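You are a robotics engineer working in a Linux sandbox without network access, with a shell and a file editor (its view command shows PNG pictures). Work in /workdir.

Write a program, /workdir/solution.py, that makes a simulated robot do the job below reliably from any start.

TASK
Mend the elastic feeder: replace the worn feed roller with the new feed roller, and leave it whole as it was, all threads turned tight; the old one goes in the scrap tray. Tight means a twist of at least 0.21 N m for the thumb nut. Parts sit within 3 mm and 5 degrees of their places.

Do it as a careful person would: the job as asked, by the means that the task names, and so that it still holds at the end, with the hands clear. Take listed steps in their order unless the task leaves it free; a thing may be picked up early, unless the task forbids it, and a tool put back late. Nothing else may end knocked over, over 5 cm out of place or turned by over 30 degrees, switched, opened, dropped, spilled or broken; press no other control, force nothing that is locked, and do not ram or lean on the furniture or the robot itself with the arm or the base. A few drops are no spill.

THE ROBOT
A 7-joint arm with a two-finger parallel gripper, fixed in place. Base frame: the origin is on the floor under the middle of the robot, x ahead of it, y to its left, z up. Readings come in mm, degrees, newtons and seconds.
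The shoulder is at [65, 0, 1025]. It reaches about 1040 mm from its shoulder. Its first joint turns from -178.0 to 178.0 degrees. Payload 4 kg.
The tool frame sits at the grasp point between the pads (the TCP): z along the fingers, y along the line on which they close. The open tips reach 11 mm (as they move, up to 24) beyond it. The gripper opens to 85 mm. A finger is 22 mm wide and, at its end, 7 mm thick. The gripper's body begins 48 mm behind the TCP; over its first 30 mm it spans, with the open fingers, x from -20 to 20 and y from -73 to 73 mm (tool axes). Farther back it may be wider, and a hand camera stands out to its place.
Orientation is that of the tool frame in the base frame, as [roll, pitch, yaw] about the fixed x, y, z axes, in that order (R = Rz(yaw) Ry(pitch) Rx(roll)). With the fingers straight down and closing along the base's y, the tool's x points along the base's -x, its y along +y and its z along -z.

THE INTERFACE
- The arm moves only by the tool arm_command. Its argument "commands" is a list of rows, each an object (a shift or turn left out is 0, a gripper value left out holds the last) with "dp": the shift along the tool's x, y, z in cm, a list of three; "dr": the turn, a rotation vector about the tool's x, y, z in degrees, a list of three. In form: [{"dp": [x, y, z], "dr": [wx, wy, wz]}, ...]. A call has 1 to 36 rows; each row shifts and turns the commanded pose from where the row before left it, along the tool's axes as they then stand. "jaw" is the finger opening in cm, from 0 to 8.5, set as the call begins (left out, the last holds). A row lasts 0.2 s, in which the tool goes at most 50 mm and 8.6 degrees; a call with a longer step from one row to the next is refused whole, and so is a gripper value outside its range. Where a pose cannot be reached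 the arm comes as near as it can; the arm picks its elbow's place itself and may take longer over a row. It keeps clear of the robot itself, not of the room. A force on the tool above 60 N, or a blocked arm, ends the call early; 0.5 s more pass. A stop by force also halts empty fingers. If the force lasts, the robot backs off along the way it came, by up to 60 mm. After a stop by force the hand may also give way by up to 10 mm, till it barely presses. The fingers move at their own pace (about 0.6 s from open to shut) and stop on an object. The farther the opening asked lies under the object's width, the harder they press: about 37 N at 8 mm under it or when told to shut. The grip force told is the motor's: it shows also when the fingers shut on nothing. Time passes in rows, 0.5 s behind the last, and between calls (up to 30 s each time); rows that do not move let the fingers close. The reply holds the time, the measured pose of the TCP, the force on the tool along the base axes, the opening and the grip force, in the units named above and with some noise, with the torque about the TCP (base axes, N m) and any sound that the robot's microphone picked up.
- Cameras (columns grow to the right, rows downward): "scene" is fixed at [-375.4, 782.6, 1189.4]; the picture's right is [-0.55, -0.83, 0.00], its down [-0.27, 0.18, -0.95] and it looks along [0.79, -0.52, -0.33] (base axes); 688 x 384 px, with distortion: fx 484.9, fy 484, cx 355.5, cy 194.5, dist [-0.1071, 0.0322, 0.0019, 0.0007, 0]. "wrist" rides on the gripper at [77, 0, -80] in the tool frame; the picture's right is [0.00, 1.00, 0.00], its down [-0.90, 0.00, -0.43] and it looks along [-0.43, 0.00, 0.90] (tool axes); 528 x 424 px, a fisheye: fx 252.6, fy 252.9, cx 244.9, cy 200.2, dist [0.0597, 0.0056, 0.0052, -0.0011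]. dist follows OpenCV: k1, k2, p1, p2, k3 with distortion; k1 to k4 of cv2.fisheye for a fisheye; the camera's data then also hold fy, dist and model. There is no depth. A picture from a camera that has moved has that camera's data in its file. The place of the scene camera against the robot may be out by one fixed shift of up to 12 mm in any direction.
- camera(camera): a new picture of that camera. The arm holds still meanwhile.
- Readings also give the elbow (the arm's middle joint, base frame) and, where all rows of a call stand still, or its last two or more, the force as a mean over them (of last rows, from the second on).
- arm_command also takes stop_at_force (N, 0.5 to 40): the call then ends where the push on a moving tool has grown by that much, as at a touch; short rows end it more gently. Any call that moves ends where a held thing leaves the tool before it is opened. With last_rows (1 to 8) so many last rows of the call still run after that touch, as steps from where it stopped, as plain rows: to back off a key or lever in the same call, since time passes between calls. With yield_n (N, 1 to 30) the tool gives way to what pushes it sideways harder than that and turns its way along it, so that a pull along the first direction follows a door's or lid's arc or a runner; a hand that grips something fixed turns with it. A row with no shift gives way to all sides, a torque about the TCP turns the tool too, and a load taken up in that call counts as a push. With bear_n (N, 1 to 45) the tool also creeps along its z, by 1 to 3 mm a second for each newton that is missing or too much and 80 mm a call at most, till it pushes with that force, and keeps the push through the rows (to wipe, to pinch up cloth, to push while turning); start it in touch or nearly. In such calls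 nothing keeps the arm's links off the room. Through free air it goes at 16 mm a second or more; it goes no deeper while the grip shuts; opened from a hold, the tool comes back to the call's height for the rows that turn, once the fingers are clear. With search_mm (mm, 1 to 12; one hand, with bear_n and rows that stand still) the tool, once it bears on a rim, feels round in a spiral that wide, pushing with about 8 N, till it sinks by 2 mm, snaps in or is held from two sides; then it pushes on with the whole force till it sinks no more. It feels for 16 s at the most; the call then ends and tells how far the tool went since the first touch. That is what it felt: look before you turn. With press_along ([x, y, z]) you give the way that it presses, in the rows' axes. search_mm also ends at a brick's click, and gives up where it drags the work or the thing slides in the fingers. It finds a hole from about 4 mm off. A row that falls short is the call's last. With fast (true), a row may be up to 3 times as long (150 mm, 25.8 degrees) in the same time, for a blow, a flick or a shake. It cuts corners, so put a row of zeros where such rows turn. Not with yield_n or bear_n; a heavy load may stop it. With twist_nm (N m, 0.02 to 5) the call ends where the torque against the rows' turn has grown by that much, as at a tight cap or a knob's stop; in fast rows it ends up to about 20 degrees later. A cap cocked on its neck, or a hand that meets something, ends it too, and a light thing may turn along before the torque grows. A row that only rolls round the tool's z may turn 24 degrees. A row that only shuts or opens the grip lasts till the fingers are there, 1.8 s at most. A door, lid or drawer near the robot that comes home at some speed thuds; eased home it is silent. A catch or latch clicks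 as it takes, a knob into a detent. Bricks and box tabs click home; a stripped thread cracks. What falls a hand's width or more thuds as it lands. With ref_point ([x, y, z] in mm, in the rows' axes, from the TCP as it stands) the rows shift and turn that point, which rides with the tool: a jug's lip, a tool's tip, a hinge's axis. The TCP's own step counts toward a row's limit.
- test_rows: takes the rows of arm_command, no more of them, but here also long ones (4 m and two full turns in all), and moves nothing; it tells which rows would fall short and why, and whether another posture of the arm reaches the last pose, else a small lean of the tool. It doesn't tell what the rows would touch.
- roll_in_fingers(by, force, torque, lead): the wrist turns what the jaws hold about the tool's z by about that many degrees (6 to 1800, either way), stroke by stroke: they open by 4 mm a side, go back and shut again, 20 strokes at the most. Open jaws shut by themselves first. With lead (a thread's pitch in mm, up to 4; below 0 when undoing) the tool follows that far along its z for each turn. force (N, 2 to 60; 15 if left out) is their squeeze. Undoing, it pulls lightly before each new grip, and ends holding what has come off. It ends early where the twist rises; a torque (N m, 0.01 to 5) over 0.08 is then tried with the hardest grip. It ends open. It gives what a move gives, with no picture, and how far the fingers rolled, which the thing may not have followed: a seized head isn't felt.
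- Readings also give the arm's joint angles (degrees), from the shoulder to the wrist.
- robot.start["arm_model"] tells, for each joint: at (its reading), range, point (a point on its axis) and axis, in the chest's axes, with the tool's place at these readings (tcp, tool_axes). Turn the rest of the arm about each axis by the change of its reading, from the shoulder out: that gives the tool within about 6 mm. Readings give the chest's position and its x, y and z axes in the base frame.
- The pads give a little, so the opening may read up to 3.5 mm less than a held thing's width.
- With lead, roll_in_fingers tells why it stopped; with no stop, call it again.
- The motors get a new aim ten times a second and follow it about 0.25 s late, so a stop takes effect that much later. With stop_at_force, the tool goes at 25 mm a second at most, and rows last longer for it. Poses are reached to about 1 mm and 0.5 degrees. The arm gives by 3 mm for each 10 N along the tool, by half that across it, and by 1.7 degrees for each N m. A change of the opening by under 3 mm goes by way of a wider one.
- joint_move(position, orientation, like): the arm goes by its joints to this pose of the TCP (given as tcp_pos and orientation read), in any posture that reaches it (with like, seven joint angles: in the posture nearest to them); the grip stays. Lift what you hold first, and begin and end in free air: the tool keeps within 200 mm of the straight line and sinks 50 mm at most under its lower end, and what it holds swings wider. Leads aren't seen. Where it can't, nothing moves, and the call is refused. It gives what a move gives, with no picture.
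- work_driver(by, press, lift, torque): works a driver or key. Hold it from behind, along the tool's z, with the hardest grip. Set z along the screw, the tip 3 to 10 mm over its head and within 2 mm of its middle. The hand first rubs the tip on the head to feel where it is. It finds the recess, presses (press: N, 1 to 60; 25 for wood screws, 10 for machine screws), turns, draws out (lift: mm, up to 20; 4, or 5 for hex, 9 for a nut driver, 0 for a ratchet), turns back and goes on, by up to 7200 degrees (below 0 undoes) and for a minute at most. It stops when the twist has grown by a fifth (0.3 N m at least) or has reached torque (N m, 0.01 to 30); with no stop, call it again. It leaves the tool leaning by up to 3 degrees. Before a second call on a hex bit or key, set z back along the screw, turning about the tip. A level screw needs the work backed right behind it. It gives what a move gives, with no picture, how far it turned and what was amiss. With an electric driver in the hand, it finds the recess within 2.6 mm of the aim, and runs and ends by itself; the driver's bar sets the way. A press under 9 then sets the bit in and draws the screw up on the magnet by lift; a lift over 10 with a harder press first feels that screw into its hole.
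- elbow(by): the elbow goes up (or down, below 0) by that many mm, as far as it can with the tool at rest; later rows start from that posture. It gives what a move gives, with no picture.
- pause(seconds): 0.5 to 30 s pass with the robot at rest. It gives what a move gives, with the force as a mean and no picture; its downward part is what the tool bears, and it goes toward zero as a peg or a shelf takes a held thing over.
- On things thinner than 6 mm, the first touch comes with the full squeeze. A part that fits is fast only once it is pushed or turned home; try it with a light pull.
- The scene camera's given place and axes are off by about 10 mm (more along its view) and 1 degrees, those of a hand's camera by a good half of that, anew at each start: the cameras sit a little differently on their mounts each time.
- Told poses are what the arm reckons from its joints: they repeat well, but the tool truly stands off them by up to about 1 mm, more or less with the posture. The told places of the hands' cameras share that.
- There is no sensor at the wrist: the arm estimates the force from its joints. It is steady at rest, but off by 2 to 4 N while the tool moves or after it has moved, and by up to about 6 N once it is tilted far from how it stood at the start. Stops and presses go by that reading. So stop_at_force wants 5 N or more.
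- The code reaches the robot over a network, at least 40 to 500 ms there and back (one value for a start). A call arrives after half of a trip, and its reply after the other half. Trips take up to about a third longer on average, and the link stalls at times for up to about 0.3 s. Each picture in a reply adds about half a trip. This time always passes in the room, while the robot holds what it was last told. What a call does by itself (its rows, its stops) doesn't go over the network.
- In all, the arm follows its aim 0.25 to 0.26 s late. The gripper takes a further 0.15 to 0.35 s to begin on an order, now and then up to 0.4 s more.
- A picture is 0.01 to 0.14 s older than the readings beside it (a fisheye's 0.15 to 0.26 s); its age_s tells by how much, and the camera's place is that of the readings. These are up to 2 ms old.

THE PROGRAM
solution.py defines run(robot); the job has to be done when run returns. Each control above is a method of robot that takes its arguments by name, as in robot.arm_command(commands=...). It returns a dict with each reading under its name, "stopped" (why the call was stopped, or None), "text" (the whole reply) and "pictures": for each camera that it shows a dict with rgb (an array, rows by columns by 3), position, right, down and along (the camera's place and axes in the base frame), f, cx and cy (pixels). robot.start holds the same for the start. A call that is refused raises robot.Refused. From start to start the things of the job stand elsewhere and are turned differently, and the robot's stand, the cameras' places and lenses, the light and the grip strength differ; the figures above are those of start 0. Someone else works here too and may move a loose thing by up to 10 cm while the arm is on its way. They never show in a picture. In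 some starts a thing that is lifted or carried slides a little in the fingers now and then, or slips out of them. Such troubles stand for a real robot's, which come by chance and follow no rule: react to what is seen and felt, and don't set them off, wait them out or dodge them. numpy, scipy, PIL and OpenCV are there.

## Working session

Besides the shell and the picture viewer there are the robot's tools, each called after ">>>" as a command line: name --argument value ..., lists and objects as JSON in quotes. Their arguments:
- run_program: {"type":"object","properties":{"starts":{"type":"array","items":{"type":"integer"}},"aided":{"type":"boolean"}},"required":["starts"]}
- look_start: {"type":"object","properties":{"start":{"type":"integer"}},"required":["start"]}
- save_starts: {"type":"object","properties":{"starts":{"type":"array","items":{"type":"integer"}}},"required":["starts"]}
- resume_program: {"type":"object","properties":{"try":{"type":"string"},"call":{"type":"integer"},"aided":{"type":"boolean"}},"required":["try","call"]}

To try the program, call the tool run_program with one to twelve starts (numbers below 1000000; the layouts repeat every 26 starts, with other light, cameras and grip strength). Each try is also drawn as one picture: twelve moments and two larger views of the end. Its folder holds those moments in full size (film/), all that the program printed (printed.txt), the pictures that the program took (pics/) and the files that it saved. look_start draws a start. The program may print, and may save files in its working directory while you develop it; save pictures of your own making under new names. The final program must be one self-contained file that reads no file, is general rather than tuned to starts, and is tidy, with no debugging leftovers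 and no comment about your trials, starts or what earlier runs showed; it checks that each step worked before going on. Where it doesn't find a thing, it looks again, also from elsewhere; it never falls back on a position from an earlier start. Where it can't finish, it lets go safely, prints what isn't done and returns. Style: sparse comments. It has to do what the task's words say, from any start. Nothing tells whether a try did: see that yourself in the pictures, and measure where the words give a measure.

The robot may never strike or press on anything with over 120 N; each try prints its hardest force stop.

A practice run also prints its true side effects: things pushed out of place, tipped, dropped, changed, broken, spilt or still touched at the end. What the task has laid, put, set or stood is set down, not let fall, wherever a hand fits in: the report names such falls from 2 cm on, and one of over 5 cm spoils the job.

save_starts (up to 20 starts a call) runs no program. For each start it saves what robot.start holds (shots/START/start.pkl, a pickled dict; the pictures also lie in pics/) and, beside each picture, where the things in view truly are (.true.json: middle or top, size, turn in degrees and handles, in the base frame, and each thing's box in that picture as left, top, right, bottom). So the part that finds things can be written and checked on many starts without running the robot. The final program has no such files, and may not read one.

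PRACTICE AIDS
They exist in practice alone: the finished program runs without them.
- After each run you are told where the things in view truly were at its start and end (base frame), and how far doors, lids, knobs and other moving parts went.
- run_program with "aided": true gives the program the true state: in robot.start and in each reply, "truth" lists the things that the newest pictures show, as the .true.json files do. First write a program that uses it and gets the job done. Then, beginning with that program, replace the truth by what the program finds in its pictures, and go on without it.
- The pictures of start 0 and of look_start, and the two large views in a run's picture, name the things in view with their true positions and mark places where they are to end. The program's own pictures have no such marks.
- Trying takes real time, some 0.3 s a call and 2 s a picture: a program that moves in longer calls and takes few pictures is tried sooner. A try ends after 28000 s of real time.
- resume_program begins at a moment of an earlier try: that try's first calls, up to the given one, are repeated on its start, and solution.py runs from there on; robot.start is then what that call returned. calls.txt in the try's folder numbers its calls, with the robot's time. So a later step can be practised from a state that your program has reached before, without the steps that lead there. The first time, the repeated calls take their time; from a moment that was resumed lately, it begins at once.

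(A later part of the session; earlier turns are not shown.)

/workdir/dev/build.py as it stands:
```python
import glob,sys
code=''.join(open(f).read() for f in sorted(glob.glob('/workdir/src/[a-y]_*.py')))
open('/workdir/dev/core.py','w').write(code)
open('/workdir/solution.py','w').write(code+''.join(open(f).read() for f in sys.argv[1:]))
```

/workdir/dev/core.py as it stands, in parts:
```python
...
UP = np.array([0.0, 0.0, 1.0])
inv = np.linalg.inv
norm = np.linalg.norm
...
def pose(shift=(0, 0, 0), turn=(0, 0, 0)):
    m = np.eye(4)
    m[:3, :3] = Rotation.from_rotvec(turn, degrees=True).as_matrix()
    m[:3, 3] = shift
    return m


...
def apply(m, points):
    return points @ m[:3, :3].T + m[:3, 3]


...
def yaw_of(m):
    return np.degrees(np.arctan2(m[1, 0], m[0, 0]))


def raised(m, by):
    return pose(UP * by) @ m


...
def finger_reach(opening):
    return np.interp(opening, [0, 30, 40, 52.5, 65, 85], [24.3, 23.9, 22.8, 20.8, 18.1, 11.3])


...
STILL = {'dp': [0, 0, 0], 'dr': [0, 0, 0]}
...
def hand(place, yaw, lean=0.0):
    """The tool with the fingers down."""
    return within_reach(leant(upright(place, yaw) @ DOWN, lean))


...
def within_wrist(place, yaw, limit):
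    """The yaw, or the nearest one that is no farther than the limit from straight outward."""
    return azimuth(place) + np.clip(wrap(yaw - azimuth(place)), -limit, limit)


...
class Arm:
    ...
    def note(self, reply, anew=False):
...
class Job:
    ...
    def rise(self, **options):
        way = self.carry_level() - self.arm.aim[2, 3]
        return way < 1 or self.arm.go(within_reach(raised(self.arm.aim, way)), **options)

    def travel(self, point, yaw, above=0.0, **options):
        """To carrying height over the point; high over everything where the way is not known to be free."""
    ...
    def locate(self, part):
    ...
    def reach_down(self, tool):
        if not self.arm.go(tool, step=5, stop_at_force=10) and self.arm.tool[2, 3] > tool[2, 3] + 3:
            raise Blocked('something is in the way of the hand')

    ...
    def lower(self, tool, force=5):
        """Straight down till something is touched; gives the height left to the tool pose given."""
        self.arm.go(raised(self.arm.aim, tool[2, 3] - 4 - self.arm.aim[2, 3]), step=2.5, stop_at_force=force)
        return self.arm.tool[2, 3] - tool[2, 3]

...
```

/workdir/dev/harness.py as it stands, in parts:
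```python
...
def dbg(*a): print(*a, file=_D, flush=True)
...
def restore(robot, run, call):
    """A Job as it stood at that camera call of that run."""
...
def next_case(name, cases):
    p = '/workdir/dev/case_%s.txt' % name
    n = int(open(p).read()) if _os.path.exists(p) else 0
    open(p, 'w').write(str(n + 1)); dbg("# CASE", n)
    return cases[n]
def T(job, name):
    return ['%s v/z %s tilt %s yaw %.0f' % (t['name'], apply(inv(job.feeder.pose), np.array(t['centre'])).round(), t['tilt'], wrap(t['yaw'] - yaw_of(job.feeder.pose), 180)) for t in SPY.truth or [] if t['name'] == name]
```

View /workdir/dev/m.png

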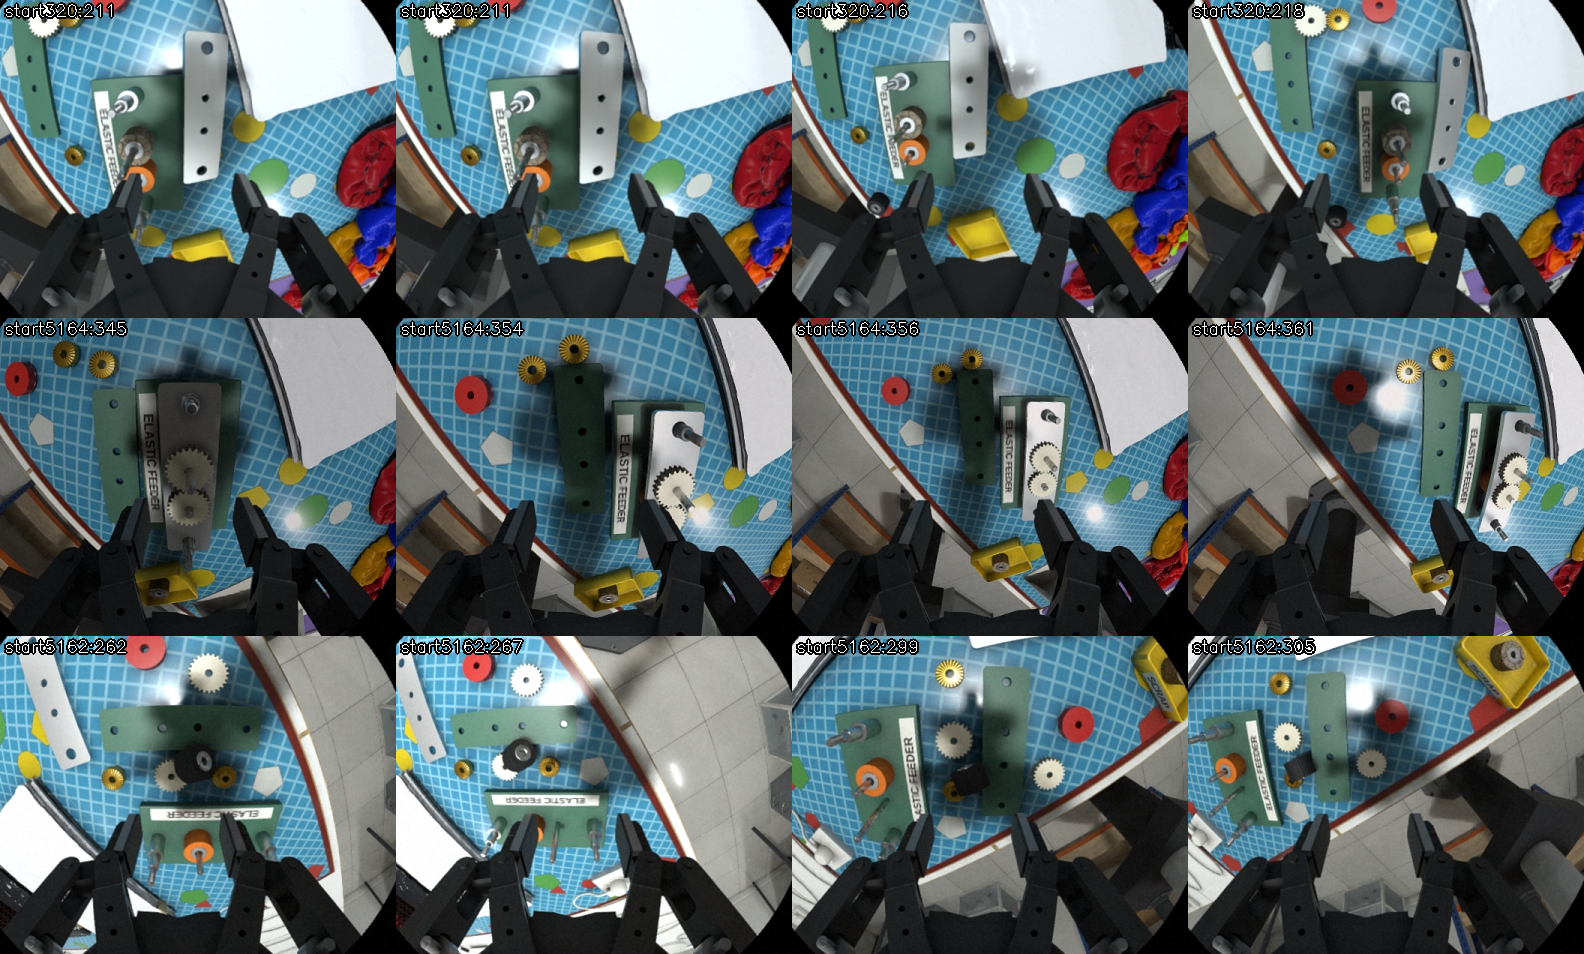

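```bash
cd /workdir; grep -n "^ *\(200\|201\|202\|218\|219\) " runs/070_start320/dbg.txt | cut -c1-120; cat > dev/x_press.py <<'E'
def run(robot):
    R, call, which, shift, N = next_case('press', [('070_start320', 218, 'bearing', (60, 45), 12), ('070_start5164', 361, 'top', (30, -35), 12)])
    job = restore(robot, R, call); f, arm = job.feeder, job.arm; part = getattr(f, which); job.wary = True
    job.locate(part); dbg('# BEFORE', T(job, part.name))
    top = apply(part.place, UP * 8); side = np.sign(apply(inv(f.pose), top)[1])
    yaw = within_wrist(top, yaw_of(f.pose) + side * 90, 165)
    tool = hand(top + UP * finger_reach(0), yaw)
    job.travel(top, yaw, jaw=0); job.reach_down(raised(tool, 10)); job.lower(raised(tool, -4))
    d = f.pose[:3, :3] @ np.array([shift[0], side * abs(shift[1]), 0])
    n = int(norm(d) / 3); row = {'dp': (arm.aim[:3, :3].T @ d / n / 10).tolist(), 'dr': [0, 0, 0]}
    r = SPY.arm_command(commands=[STILL] * 3 + [row] * n + [STILL], bear_n=N); dbg(r['text'][:600]); arm.note(r, True)
    job.rise(); job.locate(part); dbg('# AFTER', T(job, part.name))
E
rm -f dev/case_press.txt; python dev/build.py dev/harness.py dev/x_press.py
```

```text
271:200 pic vantages/look/look
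275:201 598 travel/travel/move n=11 [392.6, -267.5, 887.2] [180.0, -0.2, -66.8] F [0.6, 0.5, 0.3] w 66.3 j7 -40   
276:202 600 travel/travel/move n=3 jaw=0 [392.5, -268.3, 846.8] [-179.8, 0.2, -67.0] F [0.5, 1.0, 0.6] w 0.0 j7 -41   
297:218 pic vantages/look/look
302:219 640 travel/travel/move n=4 [518.3, -102.1, 1029.4] [179.9, -0.2, 22.9] F [-0.1, 0.5, -1.9] w 66.3 j7 19   
```

>>> resume_program --try "070_start320" --call 218 --aided true

```text
start 320: the program ran to its end; ended at 731 s after 44 calls; force stops 0; side effects: none; picture: runs/071_start320/film.png
truly, at the start (base frame, mm): elastic feeder base middle [491.0, -149.0, 754.0], turned -157.0 degrees; feed roller middle [313.0, -113.0, 719.0], turned -152.0 degrees; pinch roller middle [473.0, -157.0, 735.0], turned -157.0 degrees; bearing plate middle [491.0, -149.0, 758.0], turned -157.0 degrees; top plate middle [491.0, -149.0, 781.0], turned -157.0 degrees; hand wheel middle [510.0, -141.0, 794.0], turned -157.0 degrees; thumb nut middle [563.0, -118.0, 792.0], turned -157.0 degrees; thumb nut middle [420.0, -180.0, 792.0], turned -157.0 degrees; worn feed roller middle [510.0, -141.0, 735.0], turned -157.0 degrees; scrap top [318.0, -332.0, 708.0], turned -135.0 degrees
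truly, at the end (base frame, mm): elastic feeder base middle [491.0, -149.0, 754.0], turned -157.0 degrees; feed roller middle [313.0, -113.0, 719.0], turned -152.0 degrees; pinch roller middle [472.0, -157.0, 735.0], turned -157.0 degrees; bearing plate middle [545.0, -248.0, 708.0], turned -147.0 degrees; gear middle [614.0, 27.0, 715.0], turned -154.0 degrees; top plate middle [541.0, 36.0, 708.0], turned -157.0 degrees; thumb nut middle [445.0, -55.0, 711.0], turned -36.0 degrees; worn feed roller middle [510.0, -141.0, 735.0], turned -157.0 degrees; scrap top [318.0, -332.0, 708.0], turned -135.0 degrees; large wine red rain cover middle [657.0, -588.0, 717.0], its own corners (two of the hem, then the upper outer ends) [[690.0, -710.0, 717.0], [787.0, -609.0, 704.0], [654.0, -465.0, 713.0], [530.0, -576.0, 705.0]], the middle of its top edge [594.0, -523.0, 727.0], 83% lying open; poly mailer middle [833.0, -225.0, 734.0], its own corners [[775.0, -459.0, 733.0], [1070.0, -190.0, 735.0], [891.0, 9.0, 733.0], [596.0, -261.0, 733.0]], 100% lying open; scrap tray middle [318.0, -332.0, 720.0], turned -135.0 degrees; banded mailer bundle middle [834.0, -227.0, 718.0], turned 41.0 degrees; small royal blue rain cover middle [649.0, -743.0, 735.0], its own corners (two of the hem, then the upper outer ends) [[653.0, -873.0, 732.0], [737.0, -769.0, 717.0], [696.0, -613.0, 736.0], [553.0, -747.0, 732.0]], the middle of its top edge [587.0, -666.0, 746.0], 82% lying open; wide royal blue rain cover middle [517.0, -766.0, 741.0], its own corners (two of the hem, then the upper outer ends) [[484.0, -858.0, 723.0], [620.0, -795.0, 730.0], [535.0, -642.0, 711.0], [403.0, -827.0, 722.0]], the middle of its top edge [481.0, -742.0, 732.0], 80% lying open
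```

```bash
cd /workdir; cut -c1-250 runs/071*/dbg.txt | grep -v "vantages\|# track"
```

```text
# CASE 0
     # ranked 0.45 ['[ 571. -201.  713.] 18 q0.82', '[ 609. -186.  710.] 13 q0.30']
     # find_near True bearing plate rise None tilt 18 true [572.0, -203.0, 716.0] err - yaw -157.0/22.8 tilt 19 (13s)
# BEFORE ['bearing plate v/z [-53.  81.  12.] tilt 19 yaw -0']
     # passable NO 
 11 653 travel/move n=4 [518.1, -102.6, 1029.3] [-179.9, 0.0, 23.3] F [-0.8, -0.2, -1.1] w 66.3 j7 19   
 12 656 travel/move n=11 [572.7, -203.9, 1028.5] [179.7, 0.0, -66.7] F [-1.2, 1.8, 0.4] w 66.3 j7 -52   
     # passable NO 
 13 665 travel/move n=7 jaw=0 sf=15 [572.5, -203.7, 845.9] [179.8, 0.1, -66.8] F [-0.9, 1.2, 1.3] w 0.0 j7 -56   
 14 670 reach_down n=19 sf=10 [572.3, -203.7, 755.0] [179.8, 0.1, -66.8] F [0.2, 0.5, 2.5] w 0.0 j7 -57   
 15 672 lower n=8 sf=5 [571.9, -204.0, 747.2] [179.8, 0.1, -66.8] F [-0.7, 0.5, 1.5] w 0.0 j7 -58 stopped in row 6: the force on the tool changed by as much as was asked; the commanded pose now lies on the row's line,   
     # lower left 6.2 
 16 679  n=29 bear_n=12 [537.3, -269.8, 735.9] [-179.9, -0.1, -66.8] F [0.0, 2.7, 12.6] w 0.0 j7 -50   
time: 678.9
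tcp_pos: [537.3, -269.8, 735.9]
orientation: [-179.9, -0.1, -66.8]
wrist_force: [0.0, 2.7, 12.6]
ft_torque: [-0.14, 0.13, -0.06]
gripper_width: 0.0
grip_force: 28.1
joint angles: [-37.9, 54.3, -14.7, 84.3, 17.5, 43.5, -50.5]
elbow: [325.1, -214.0, 1270.9]
joints allow a turn about the tool's z of: [180.0, -260.0]
chest position: [-0.4, 0.0, 1024.8]
chest axes: [[1.0, 0.0, 0.0002], [0.0, 1.0, -0.0001], [-0.0002, 0.0001, 1.0]]
 17 681 rise n=3 [535.2, -268.9, 839.6] [180.0, 0.0, -66.9] F [0.6, 0.9, -0.9] w 0.0 j7 -48   
     # passable NO 
     # ranked 0.45 ['[ 546. -248.  705.] 1 q0.84', '[ 512. -270.  705.] 1 q0.41']
     # passable NO 
     # passable NO 
     # ranked 0.45 ['[ 545. -248.  705.] 1 q0.83', '[ 579. -226.  705.] 1 q0.41']
     # find_near True bearing plate rise None tilt 0 true [545.0, -248.0, 708.0] err [ 0.2 -0.3  0.2] yaw -147.0/33.2 tilt 0 (36s)
# AFTER ['bearing plate v/z [-11. 112.   4.] tilt 0 yaw 10']
```

```bash
cd /workdir; wc -l src/*.py; cat src/a_geometry.py src/b_vision.py
```

```text
  196 src/a_geometry.py
  325 src/b_vision.py
  104 src/c_feeder.py
  154 src/d_bench.py
  155 src/e_arm.py
  126 src/f_setup.py
  689 src/g_job.py
 1749 total
"""Replaces the worn feed roller of the elastic feeder. Lengths in mm, angles in degrees."""
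from functools import partial
from itertools import chain, islice

import cv2
import numpy as np
from scipy import ndimage
from scipy.optimize import least_squares
from scipy.spatial.transform import Rotation

UP = np.array([0.0, 0.0, 1.0])
inv = np.linalg.inv
norm = np.linalg.norm

SHOULDER = np.array([60.0, 0.0, 1025.0])
ARM_LENGTH, HAND_LENGTH = 735.0, 309.5
REACH = 705.0           # from the shoulder's axis, with the fingers straight down
DOWN = np.diag([1.0, -1.0, -1.0, 1.0])


class Failed(Exception):
    """The job cannot be finished."""


class Mishap(Exception):
    """A step went wrong and may be tried again."""


class Blocked(Mishap):
    """The hand was stopped on its way."""


class Missed(Mishap):
    """The fingers did not close on the part."""


# ---------------------------------------------------------------- poses (4 x 4)

def pose(shift=(0, 0, 0), turn=(0, 0, 0)):
    m = np.eye(4)
    m[:3, :3] = Rotation.from_rotvec(turn, degrees=True).as_matrix()
    m[:3, 3] = shift
    return m


def upright(place, yaw):
    return pose(place, (0, 0, yaw))


def apply(m, points):
    return points @ m[:3, :3].T + m[:3, 3]


def turn_of(m):
    return Rotation.from_matrix(m[:3, :3]).as_rotvec(degrees=True)


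def yaw_of(m):
    return np.degrees(np.arctan2(m[1, 0], m[0, 0]))


def raised(m, by):
    return pose(UP * by) @ m


def tilt_of(m):
    return np.degrees(np.arccos(min(1.0, abs(m[2, 2]))))


def wrap(angle, period=360):
    return (angle + period / 2) % period - period / 2


def heading(angle):
    return np.array([np.cos(np.radians(angle)), np.sin(np.radians(angle)), 0.0])


def gap(a, b):
    return np.hypot(a[0] - b[0], a[1] - b[1])


def azimuth(place):
    return np.degrees(np.arctan2(place[..., 1] - SHOULDER[1], place[..., 0] - SHOULDER[0]))


def finger_reach(opening):
    return np.interp(opening, [0, 30, 40, 52.5, 65, 85], [24.3, 23.9, 22.8, 20.8, 18.1, 11.3])


# ---------------------------------------------------------------- shapes
# An edge is an array of (point, tangent); a solid is (centre, half sizes, is it round).

def ring(radius, z, u=0.0, count=None):
    a = np.linspace(0, 2 * np.pi, count or max(20, int(radius * 2.4)), endpoint=False)
    c, s, o = np.cos(a), np.sin(a), 0 * a
    return np.stack([np.c_[u + radius * c, radius * s, o + z], np.c_[-s, c, o]], 1)


def rim(a, b, z, corner, v=0.0):
    sides = []
    for s in (-1, 1):
        sides += [[(x, v + s * b, z), (-s, 0, 0)] for x in np.linspace(corner - a, a - corner, int(a / 2))]
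        sides += [[(s * a, v + y, z), (0, s, 0)] for y in np.linspace(corner - b, b - corner, int(b / 1.5))]
    return np.array(sides, float)


def teeth(z):
    return np.concatenate([ring(21.7, z, count=48)[::2], ring(19.3, z, count=48)[1::2]])


def rod(radius, low, high, u=0.0):
    return np.array([u, 0, (low + high) / 2]), np.array([radius, radius, (high - low) / 2]), True


def block(low, high):
    return np.add(low, high) / 2, np.abs(np.subtract(high, low)) / 2, False


def hand_solids(opening):
    y, tip = opening / 2, finger_reach(opening)
    solids = [block((-22, -45, -100), (22, 45, -53))]
    for s in (-1, 1):
        solids += [block((-12.5, s * (y - 0.7), tip - 42), (12.5, s * (y + 10), tip + 1.5)),
                   block((-15, s * (y + 4), tip - 50), (15, s * (y + 24), tip - 26)),
                   block((-19, s * max(y - 8, 14), -60), (19, s * 80, tip - 43))]
    return solids


def hidden(points, eye, solids):
    """Which points lie behind one of the solids, seen from the eye."""
    ray = eye - points
    ray[np.abs(ray) < 1e-6] = 1e-6
    out = np.zeros(len(points), bool)
    for centre, half, is_round in solids:
        p = points - centre
        t0, t1 = (-half - p) / ray, (half - p) / ray
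        enter, leave = np.minimum(t0, t1).max(1), np.maximum(t0, t1).min(1)
        if is_round:
            a, b = (ray[:, :2] ** 2).sum(1), (p[:, :2] * ray[:, :2]).sum(1)
            root = np.sqrt(np.maximum(b * b - a * ((p[:, :2] ** 2).sum(1) - half[0] ** 2), 0))
            enter, leave = np.maximum(enter, (-b - root) / a), np.minimum(leave, (-b + root) / a)
        out |= np.minimum(leave, 1) > np.maximum(enter, 0) + 1e-6
    return out


def admits(bodies, tool, opening):
    """Whether the fingers can come down to this pose past the (pose, solids) given."""
    y, tip = opening / 2, finger_reach(opening)
    points = apply(tool, np.array([(x, side * (y + out), tip - 26 * (out > 12)) for x in np.linspace(-16, 16, 6)
                                   for out in (-2, 5, 12, 18, 24) for side in (-1, 1)]))
    return not any(hidden(apply(inv(m), points), UP * 1e5, solids).any() for m, solids in bodies)


class Kind:
    """A flat-topped thing, with its origin in the middle of its underside.

    top: the edges of its top face, the outline first; foot: the lower outline of its wall;
    bite: how far above its underside the finger tips hold it; pitch: the turn that leaves it alike;
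    hub: the radius and height of the boss that it stands on.
    """

    def __init__(self, size, colour, top, foot=None, bite=1.5, pitch=None, hub=(0.0, 0.0)):
        self.length, self.width, self.height = size
        self.round = self.length == self.width
        self.colour, self.top, self.foot, self.pitch = colour, top, foot, pitch
        self.hub_radius, self.hub = hub
        face = (ring(self.width / 2, 0, count=32) if self.round else top[0])[:, 0] * (1, 1, 0)
        self.corners = np.r_[face + UP * self.hub, face + UP * self.height]
        half = np.array([self.length / 2 + 1, self.width / 2 + 1, self.height / 2 - 0.6])
        self.solids = [(UP * self.height / 2, half, self.round)]
        self.bite, self.depth = bite, bite + finger_reach(self.width)

    def inverted(self):
        top = [ring(self.width / 2 - 0.2, self.height - self.hub), ring(self.hub_radius, self.height), ring(4.3, self.height)]
        return Kind((self.length, self.width, self.height), self.colour, top, ring(self.width / 2 - 0.4, 0, count=len(top[0])))


def plate(colour, post_hole):
    holes = np.concatenate([ring(post_hole if abs(u) > 50 else 4.6, 8, u) for u in (-78, -20.5, 20.5, 78)])
    return Kind((190, 52, 8), colour, [rim(95, 26, 8, 7), holes], rim(95, 26, 0, 7), 1.0, 180)


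def roller(colour):
    return Kind((40, 40, 30), colour, [ring(19.75, 30), ring(10.7, 30.6), ring(4.3, 30)], bite=17.0)


WHEEL = Kind((44, 44, 18), 'red', [ring(21.7, 18), ring(4.4, 18)], ring(21.5, 3.6, count=52), 2.0, hub=(8.8, 3.6))
NUT = Kind((30, 30, 15), 'brass', [ring(15, 14.9), ring(4.35, 14.8)], ring(14.8, 4.8, count=36), 2.0, hub=(8.0, 4.8))
GEAR = Kind((40, 40, 12), 'pale', [teeth(12), ring(4.15, 12)], pitch=15)
TOP_PLATE, BEARING_PLATE = plate('green', 4.6), plate('pale', 7.2)
NEW_ROLLER, WORN_ROLLER, PINCH_ROLLER = roller('black'), roller('brown'), roller('red')
BASE = Kind((200, 112, 16), 'green', [rim(99.9, 55.8, 15.7, 4), rim(85.3, 9.15, 16.2, 2, -43)],
            rim(99.9, 55.8, 0.8, 4), pitch=360)
TRAY = Kind((120, 100, 32), 'yellow', [rim(60, 50, 32, 9)], rim(60, 50, 0, 9), pitch=180)
SHAFTS = [rod(4, 16, 101, -20.5), rod(4, 16, 79, 20.5)] + [
    rod(r, 16, z, u) for u in (-78, 78) for r, z in ((12, 50), (7, 73), (4, 96))]


# ---------------------------------------------------------------- vision

# How far a pose may be off along x, y and z, and about them.
FLAT, TIPPED = (4, 4, 0.4, 0.3, 0.3, 4), (6, 6, 6, 12, 12, 4)
ON_SHAFT, IN_FINGERS = (0.7, 0.7, 3, 1, 1, 0.4), (6, 0.4, 6, 0.2, 5, 1)
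MAT_LIGHT = 170.0


def tints(rgb):
    rgb = rgb + 6.0
    return np.log(rgb[..., 0] / rgb[..., 1]), np.log(rgb[..., 2] / rgb[..., 1]), rgb.max(-1)


def balanced(rgb, on_hand):
    """The picture without colour cast or gloom, judged by the black hand or the grey room, then by the blue mat."""
    small = cv2.GaussianBlur(rgb, (0, 0), 1.5)[::3, ::3]
    red, blue, light = tints(small[-30:, 30:-30] if on_hand else small)
    grey = light <= np.percentile(light, 50 if on_hand else 100)
    gain = np.exp([-np.median(red[grey]), 0, -np.median(blue[grey])])
    red, blue, light = tints(small * gain)
    mat = (red < -0.12) & (blue - red > 0.25) & (light > 40)
    if mat.mean() > 0.04:
        gain /= np.exp(np.clip([np.median(red[mat]) + 0.46, 0, np.median(blue[mat]) - 0.15], -0.15, 0.15))
        gain *= np.clip(MAT_LIGHT / np.percentile(light[mat], 70), 1, 1.8)
    return np.minimum(rgb * gain, 255 * gain.min()).astype(np.float32)


class View:
    """A picture, with the camera's pose and the hand that stands in it."""

    def __init__(self, picture, camera, tool=None, opening=85.0):
        self.picture, self.camera, self.tool, self.opening = picture, camera, tool, opening
        self.rgb = balanced(cv2.GaussianBlur(picture['rgb'].astype(np.float32), (0, 0), 0.7), tool is not None)

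    def project(self, points, camera=None):
        pic, k = self.picture, self.picture['dist']
        q = apply(inv(self.camera if camera is None else camera), points)
        if pic.get('model') == 'fisheye':
            r = np.hypot(q[..., 0], q[..., 1]) + 1e-9
            t = np.arctan2(r, q[..., 2])
            scale = t * np.polyval([k[3], k[2], k[1], k[0], 1], t * t) / r
            x, y, inside = q[..., 0] * scale, q[..., 1] * scale, t < 1.12
        else:
            depth = np.maximum(q[..., 2], 1e-3)
            a, b = q[..., 0] / depth, q[..., 1] / depth
            r2 = np.minimum(a * a + b * b, 2)
            scale = np.polyval([k[4], k[1], k[0], 1], r2)
            x = a * scale + 2 * k[2] * a * b + k[3] * (r2 + 2 * a * a)
            y = b * scale + 2 * k[3] * a * b + k[2] * (r2 + 2 * b * b)
            inside = r2 < 1.2
        uv = np.stack([pic['f'] * x + pic['cx'], pic.get('fy', pic['f']) * y + pic['cy']], -1)
        uv[~inside] = -1000
        return uv

    def sees(self, points, bodies=()):
        """Which points are in the picture and not behind the hand or the (pose, solids) given."""
        flat = points.reshape(-1, 3)
        uv = self.project(flat)
        seen = ((uv > 3) & (uv < np.array(self.rgb.shape[1::-1]) - 4)).all(1)
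        if self.tool is not None:
            bodies = [*bodies, (self.tool, hand_solids(self.opening))]
        for m, solids in bodies:
            back = inv(m)
            seen[seen] = ~hidden(apply(back, flat[seen]), apply(back, self.camera[:3, 3]), solids)
        return seen.reshape(points.shape[:-1])

    def faces(self, plane):
        eye = apply(inv(plane), self.camera[:3, 3])
        return eye[2] > 0.3 * norm(eye)

    def edges_of(self, kind, place, bodies=()):
        """The kind's edges that show at this place, in its own frame, with the number of each one's group."""
        edges = [*kind.top, *([] if kind.foot is None else [kind.foot])]
        use = [np.ones(len(e), bool) for e in edges]
        if kind.foot is not None:
            ray = apply(inv(place), self.camera[:3, 3]) - kind.foot[:, 0]
            facing = (np.cross(kind.foot[:, 1], UP) * ray).sum(1)
            wall = (kind.top[0][0, 0, 2] - kind.foot[0, 0, 2]) * self.picture['f'] * facing / (ray * ray).sum(1)
            use[0], use[-1] = (wall < 0.5) | (wall > 3.5), wall >= 0.5
        group = np.concatenate([np.full(len(e), i) for i, e in enumerate(edges)])
        edges = np.concatenate(edges)
        use = np.concatenate(use) & self.sees(apply(place, edges[:, 0]), bodies)
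        return edges[use], group[use]

    def outline_of(self, kind, place, bodies=()):
        """The edges of the kind's silhouette at this place, in its own frame."""
        uv = self.project(apply(place, kind.corners)).astype(np.float32)
        loop = kind.corners[cv2.convexHull(uv, returnPoints=False)[:, 0]]
        edges = [(a + t * (b - a), (b - a) / norm(b - a)) for a, b in zip(loop, np.roll(loop, -1, 0)) if norm(b - a) > 0.1
                 for t in np.arange(1.4, norm(b - a), 2.8) / norm(b - a)]
        edges = np.reshape(edges, (-1, 2, 3))
        return edges[self.sees(apply(place, edges[:, 0]), bodies)]

    def sample(self, uv):
        return cv2.remap(self.rgb, uv.astype(np.float32), None, cv2.INTER_LINEAR)

    def edge_shifts(self, uv, normal, reach):
        """For each point the step along its normal to the best edge near by, and its strength."""
        steps = np.arange(-reach - 1, reach + 1.1, 0.5)
        line = uv[:, None] + steps[:, None] * normal[:, None]
        along = normal[:, None, ::-1] * (1, -1)
        profile = sum(self.sample(line + t * along) for t in (-0.8, 0, 0.8)) / 3
        slope = norm(profile[:, 2:] - profile[:, :-2], axis=2)
        left, mid, right = slope[:, :-2], slope[:, 1:-1], slope[:, 2:]
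        strength = mid / (profile[:, 2:-2].mean(2) + 30)
        strength = strength / np.hypot(strength, 0.15) * ((mid >= left) & (mid > right))
        best = np.argmax(strength * np.exp(-0.5 * (steps[2:-2] / reach) ** 2), 1)
        at = np.arange(len(uv)), best
        peak = 0.25 * (left[at] - right[at]) / np.minimum(left[at] - 2 * mid[at] + right[at], -1e-6)
        return steps[2:-2][best] + np.clip(peak, -0.25, 0.25), strength[at]


def colour_mask(rgb, colour):
    red, blue, light = tints(rgb)
    return {'mat': lambda: (red < -0.2) & (blue > 0.05) & (blue < 0.45) & (light > 40),
            'green': lambda: (red < -0.06) & (blue < 0.05) & (blue > -0.4),
            'red': lambda: (red > 0.6) | ((red > 0.3) & (blue > -0.15)),
            'brass': lambda: (blue < -0.45) & (red > 0) & (red < 0.6),
            'yellow': lambda: (blue < -0.6) & (red > 0) & (red < 0.4),
            'pale': lambda: (red > -0.15) & (red < 0.3) & (blue > -0.4) & (blue < 0.2) & (light > 45),
            'brown': lambda: (red > -0.1) & (red < 0.45) & (blue > -0.5) & (red - blue > 0.11) & (light < 210),
            'black': lambda: (np.abs(red) < 0.3) & (np.abs(blue) < 0.3) & (light < 85)}[colour]()


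def fit_edges(shots, model, spread, reaches, start=None):
    """Fits model edges to pictures.

    shots: (view, edges in the body's frame); model(x): a (camera, body) pair of poses for each
    shot; spread: how far each parameter may be from zero. Gives x and how well each edge was found.
    """
    spread = np.asarray(spread, float)
    x = np.zeros(len(spread)) if start is None else start

    def pixels(x, step=0.0):
        return [view.project(apply(body, edges[:, 0] + step * edges[:, 1]), camera)
                for (view, edges), (camera, body) in zip(shots, model(x))]

    for reach in reaches:
        found = []
        for (view, _), uv, ahead in zip(shots, pixels(x), pixels(x, 0.2)):
            normal = (ahead - uv)[:, ::-1] * (1, -1)
            normal /= norm(normal, axis=1, keepdims=True) + 1e-9
            found.append((normal, *view.edge_shifts(uv, normal, reach)))
        normal, shift, strength = map(np.concatenate, zip(*found))
        uv = np.concatenate(pixels(x))
        slopes = np.stack([((np.concatenate(pixels(x + d)) - uv) * normal).sum(1) / 0.01
                           for d in 0.01 * np.eye(len(x))], 1).clip(-50, 50)
        step = np.zeros(len(x))
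        for scale in np.geomspace(reach, max(0.6, reach / 4), 5):
            weight = 0.5 * strength ** 2 / (1 + ((shift - slopes @ step) / scale) ** 2) ** 2
            step = np.linalg.solve(slopes.T @ (weight[:, None] * slopes) + np.diag(spread ** -2),
                                   slopes.T @ (weight * shift) - x / spread ** 2)
        x = x + step
    return x, strength * np.exp(-0.5 * (shift - slopes @ step) ** 2)


def ground_grid(centre, span, step):
    g = np.arange(-span, span + step / 2, step)
    return np.dstack([*np.meshgrid(centre[0] + g, centre[1] + g, indexing='ij'), np.zeros((len(g), len(g)))])


def correlate(image, kernel):
    return cv2.filter2D(image.astype(np.float32), -1, kernel.astype(np.float32), borderType=cv2.BORDER_CONSTANT)


def on_face(kind, x, y):
    if kind.round:
        r = np.hypot(x, y)
        return (r < kind.width / 2 - 2) & (r > (12 if kind.height > 25 else 6))
    inside = (np.abs(x) < kind.length / 2 - 2) & (np.abs(y) < kind.width / 2 - 2)
    return inside & (y > -33) if kind is BASE else inside


def face_maps(view, kind, grid, bodies):
    """The picture laid on a level grid: the grain of its edges (two maps) and the kind's colour."""
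    flat = view.sample(view.project(grid))
    seen = cv2.resize(view.sees(grid[::3, ::3], bodies).astype(np.uint8), grid.shape[:2])
    seen = cv2.erode(seen, np.ones((3, 3)))
    dx, dy = (g / (flat.mean(2, keepdims=True) + 30) for g in np.gradient(flat, axis=(0, 1)))
    gain = seen / ((dx * dx + dy * dy).sum(2) + 0.06 ** 2)
    return (gain * (dx * dx - dy * dy).sum(2), gain * (2 * dx * dy).sum(2),
            colour_mask(flat, kind.colour) * seen + 0.5 * (1 - seen))


def face_score(maps, kind, place, half, step):
    grain = np.zeros((2, 2 * half + 1, 2 * half + 1))
    for edges in kind.top:
        tangent = edges[:, 1] @ place[:3, :3].T
        twice = 2 * np.arctan2(tangent[:, 1], tangent[:, 0])
        cell = tuple(np.round(apply(place, edges[:, 0])[:, :2] / step).astype(int).T + half)
        for kernel, part in zip(grain, (np.cos(twice), np.sin(twice))):
            np.add.at(kernel, cell, -part / len(edges) / len(kind.top))
    local = apply(inv(place), ground_grid((0, 0), half * step, step))
    face = on_face(kind, local[..., 0], local[..., 1])
    edge = sum(correlate(m, cv2.GaussianBlur(k, (0, 0), 0.6)) for m, k in zip(maps, grain))
    return edge * correlate(maps[2], face / face.sum())


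def peaks(score, grid, apart, count):
    for _ in range(count):
        if score.max() > 0.08:
            cell = np.unravel_index(score.argmax(), score.shape)
            score = score * (norm(grid - grid[cell], axis=2) >= apart)
            yield cell


def matches(view, items, plane, span, turns, bodies=(), count=3):
    """Poses on the plane, within span of its origin, where the top faces of the (kind, seat) items match the picture."""
    size = max(abs(seat[0, 3]) + np.hypot(kind.length, 0 if kind.round else kind.width) / 2 for kind, seat in items)
    step = float(np.clip(norm((view.camera - plane)[:3, 3]) / 230, 0.6, 1.6)) * (1 if size < 30 else 1.5)
    half = int(size / step) + 5
    grid = ground_grid((0, 0), span + half * step, step)
    maps = [face_maps(view, kind, apply(plane, grid + UP * (seat[2, 3] + kind.height)), bodies) for kind, seat in items]
    best, best_turn = np.zeros(grid.shape[:2]), np.zeros(grid.shape[:2])
    for turn in turns:
        score = np.mean([face_score(m, kind, upright((0, 0, 0), turn) @ seat, half, step)
                         for m, (kind, seat) in zip(maps, items)], 0)
        best_turn[score > best] = turn
        best = np.maximum(best, score)
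    best[norm(grid, axis=2) > span] = 0
    return [plane @ upright(grid[cell], best_turn[cell]) for cell in peaks(best, grid, 6, count)]


def colour_share(view, kind, place, bodies=()):
    face = ground_grid((0, 0), kind.length / 2, kind.width / 16).reshape(-1, 3) + UP * kind.top[0][0, 0, 2]
    face = apply(place, face[on_face(kind, face[:, 0], face[:, 1])])
    face = face[view.sees(face, bodies)]
    return colour_mask(view.sample(view.project(face)[None]), kind.colour).mean() if len(face) > 9 else 0.0


def settle(views, kind, expected, spread, first, bodies):
    top = pose(UP * kind.height)

    def placed(x):
        return expected @ top @ pose(x[:3], x[3:]) @ inv(top)

    place = first
    offset = inv(expected @ top) @ place @ top
    x = np.r_[offset[:3, 3], turn_of(offset)]
    for reaches in ((5, 4), (3, 2), (2, 1.5, 1.5))[len(views) == 1:]:
        shown = [(view, *view.edges_of(kind, place, bodies)) for view in views if view.faces(place @ top)]
        shots = [(view, edges) for view, edges, _ in shown if len(edges) >= 16]
        if len(shots) < min(len(views), 2):
            return place, 0.0
        x, found = fit_edges(shots, lambda x: [(view.camera, placed(x)) for view, _ in shots], spread, reaches, x)
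        place = placed(x)
    group = np.concatenate([group for _, _, group in shown if len(group) >= 16])
    shares = [found[group == i].sum() / max((group == i).sum(), 0.4 * len(e) * len(shots)) for i, e in enumerate(kind.top)]
    return place, np.prod(shares) ** (1 / len(shares)) * np.mean([colour_share(view, kind, place, bodies) for view, _ in shots])


def refine(views, kind, expected, spread, first=None, bodies=()):
    """The pose near the expected one that fits best, starting at first, and how well it fits (0 to 1)."""
    first = expected if first is None else first
    spread = [*spread[:5], 0.01 if kind.round else spread[5]]

    def at_phase(angle):
        turn = pose(turn=UP * angle)
        return settle(views, kind, expected @ turn, spread, first @ turn, bodies)

    if kind is not GEAR:
        return at_phase(0)
    wave = sum(at_phase(k * kind.pitch / 3)[1] * np.exp(2j * np.pi * k / 3) for k in range(3))
    return at_phase(np.angle(wave) / (2 * np.pi) * kind.pitch)


def sightings(view, kind, expected, span, swing=90, bodies=(), count=3):
    """Things of this kind that lie near the expected pose and in its plane, as (pose, quality)."""
    turns = [-5, 0, 5] if kind is GEAR else [0] if kind.round else np.arange(-swing, swing + 1, 3)
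    firsts = matches(view, [(kind, np.eye(4))], expected, span, turns, bodies, count)
    return [refine([view], kind, first, FLAT, bodies=bodies) for first in firsts]


def patches(views, kind, centre, span, bodies, count):
    """Points, level with centre, at which the views agree on a patch of the kind's colour and size."""
    step, scores = 3.0, []
    grid = ground_grid(centre, span, step) + UP * centre[2]
    for view in views:
        colour = colour_mask(view.sample(view.project(grid)), kind.colour)
        colour[colour] = view.sees(grid[colour], bodies)
        near, round_it = (ndimage.gaussian_filter(colour * 1.0, size * kind.width / step) for size in (0.15, 0.6))
        scores.append(near - round_it)
    return [grid[cell] for cell in peaks(np.sort(scores, 0)[-3:].mean(0), grid, kind.width / 2, count)]


def fit_outline(views, kind, place, bodies, rounds):
    """The pose near the one given, tipped any way, whose silhouette fits the views best, and how well (0 to 1)."""
    middle = pose(UP * kind.height / 2)
    spread = [4, 4, 4, 10, 10, 0.01 if kind.round else 10]

    def placed(x):
        return place @ middle @ pose(x[:3], x[3:]) @ inv(middle)

    for reaches in rounds:
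        shots = [(view, edges) for view in views for edges in [view.outline_of(kind, place, bodies)] if len(edges) > 12]
        if len(shots) < 2:
            return place, 0.0
        x, found = fit_edges(shots, lambda x: [(view.camera, placed(x)) for view, _ in shots], spread, reaches)
        place = placed(x)
    inner = [view.project(apply(place, edges[:, 0] * 0.7 + middle[:3, 3] * 0.3)) for view, edges in shots]
    colour = np.concatenate([colour_mask(view.sample(uv[None]), kind.colour)[0] for (view, _), uv in zip(shots, inner)])
    shares = [share.mean() for share in np.split(found, np.cumsum([len(edges) for _, edges in shots])[:-1])]
    return place, np.mean([*shares, min(shares), min(shares)]) * np.sqrt(colour.mean())


def tumbled(views, kind, middle, bodies):
    """A round thing that lies any way up about this middle, as (pose, quality)."""
    tips = [(0, 0), *((45, yaw) for yaw in range(0, 360, 60)), *((90, yaw) for yaw in range(0, 180, 30))]
    firsts = [upright(middle, yaw) @ pose(turn=(0, tilt, 0)) @ pose(-UP * (kind.height + kind.hub) / 2) for tilt, yaw in tips]
    rough = sorted((fit_outline(views, kind, first, bodies, [(6, 4), (4, 3)]) for first in firsts), key=lambda s: -s[1])
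    return best_of(fit_outline(views, kind, place, bodies, [(3, 2), (2, 2), (2, 1.5)]) for place, _ in rough[:3])


def ranked(found, least):
    """The distinct poses among the (pose, quality) found that are good enough, the best first."""
    while best_of(found)[1] > least:
        place = best_of(found)[0]
        found = [entry for entry in found if gap(entry[0][:3, 3], place[:3, 3]) > 20]
        yield place


def best_of(found):
    return max(found, key=lambda entry: entry[1], default=(None, 0.0))
```

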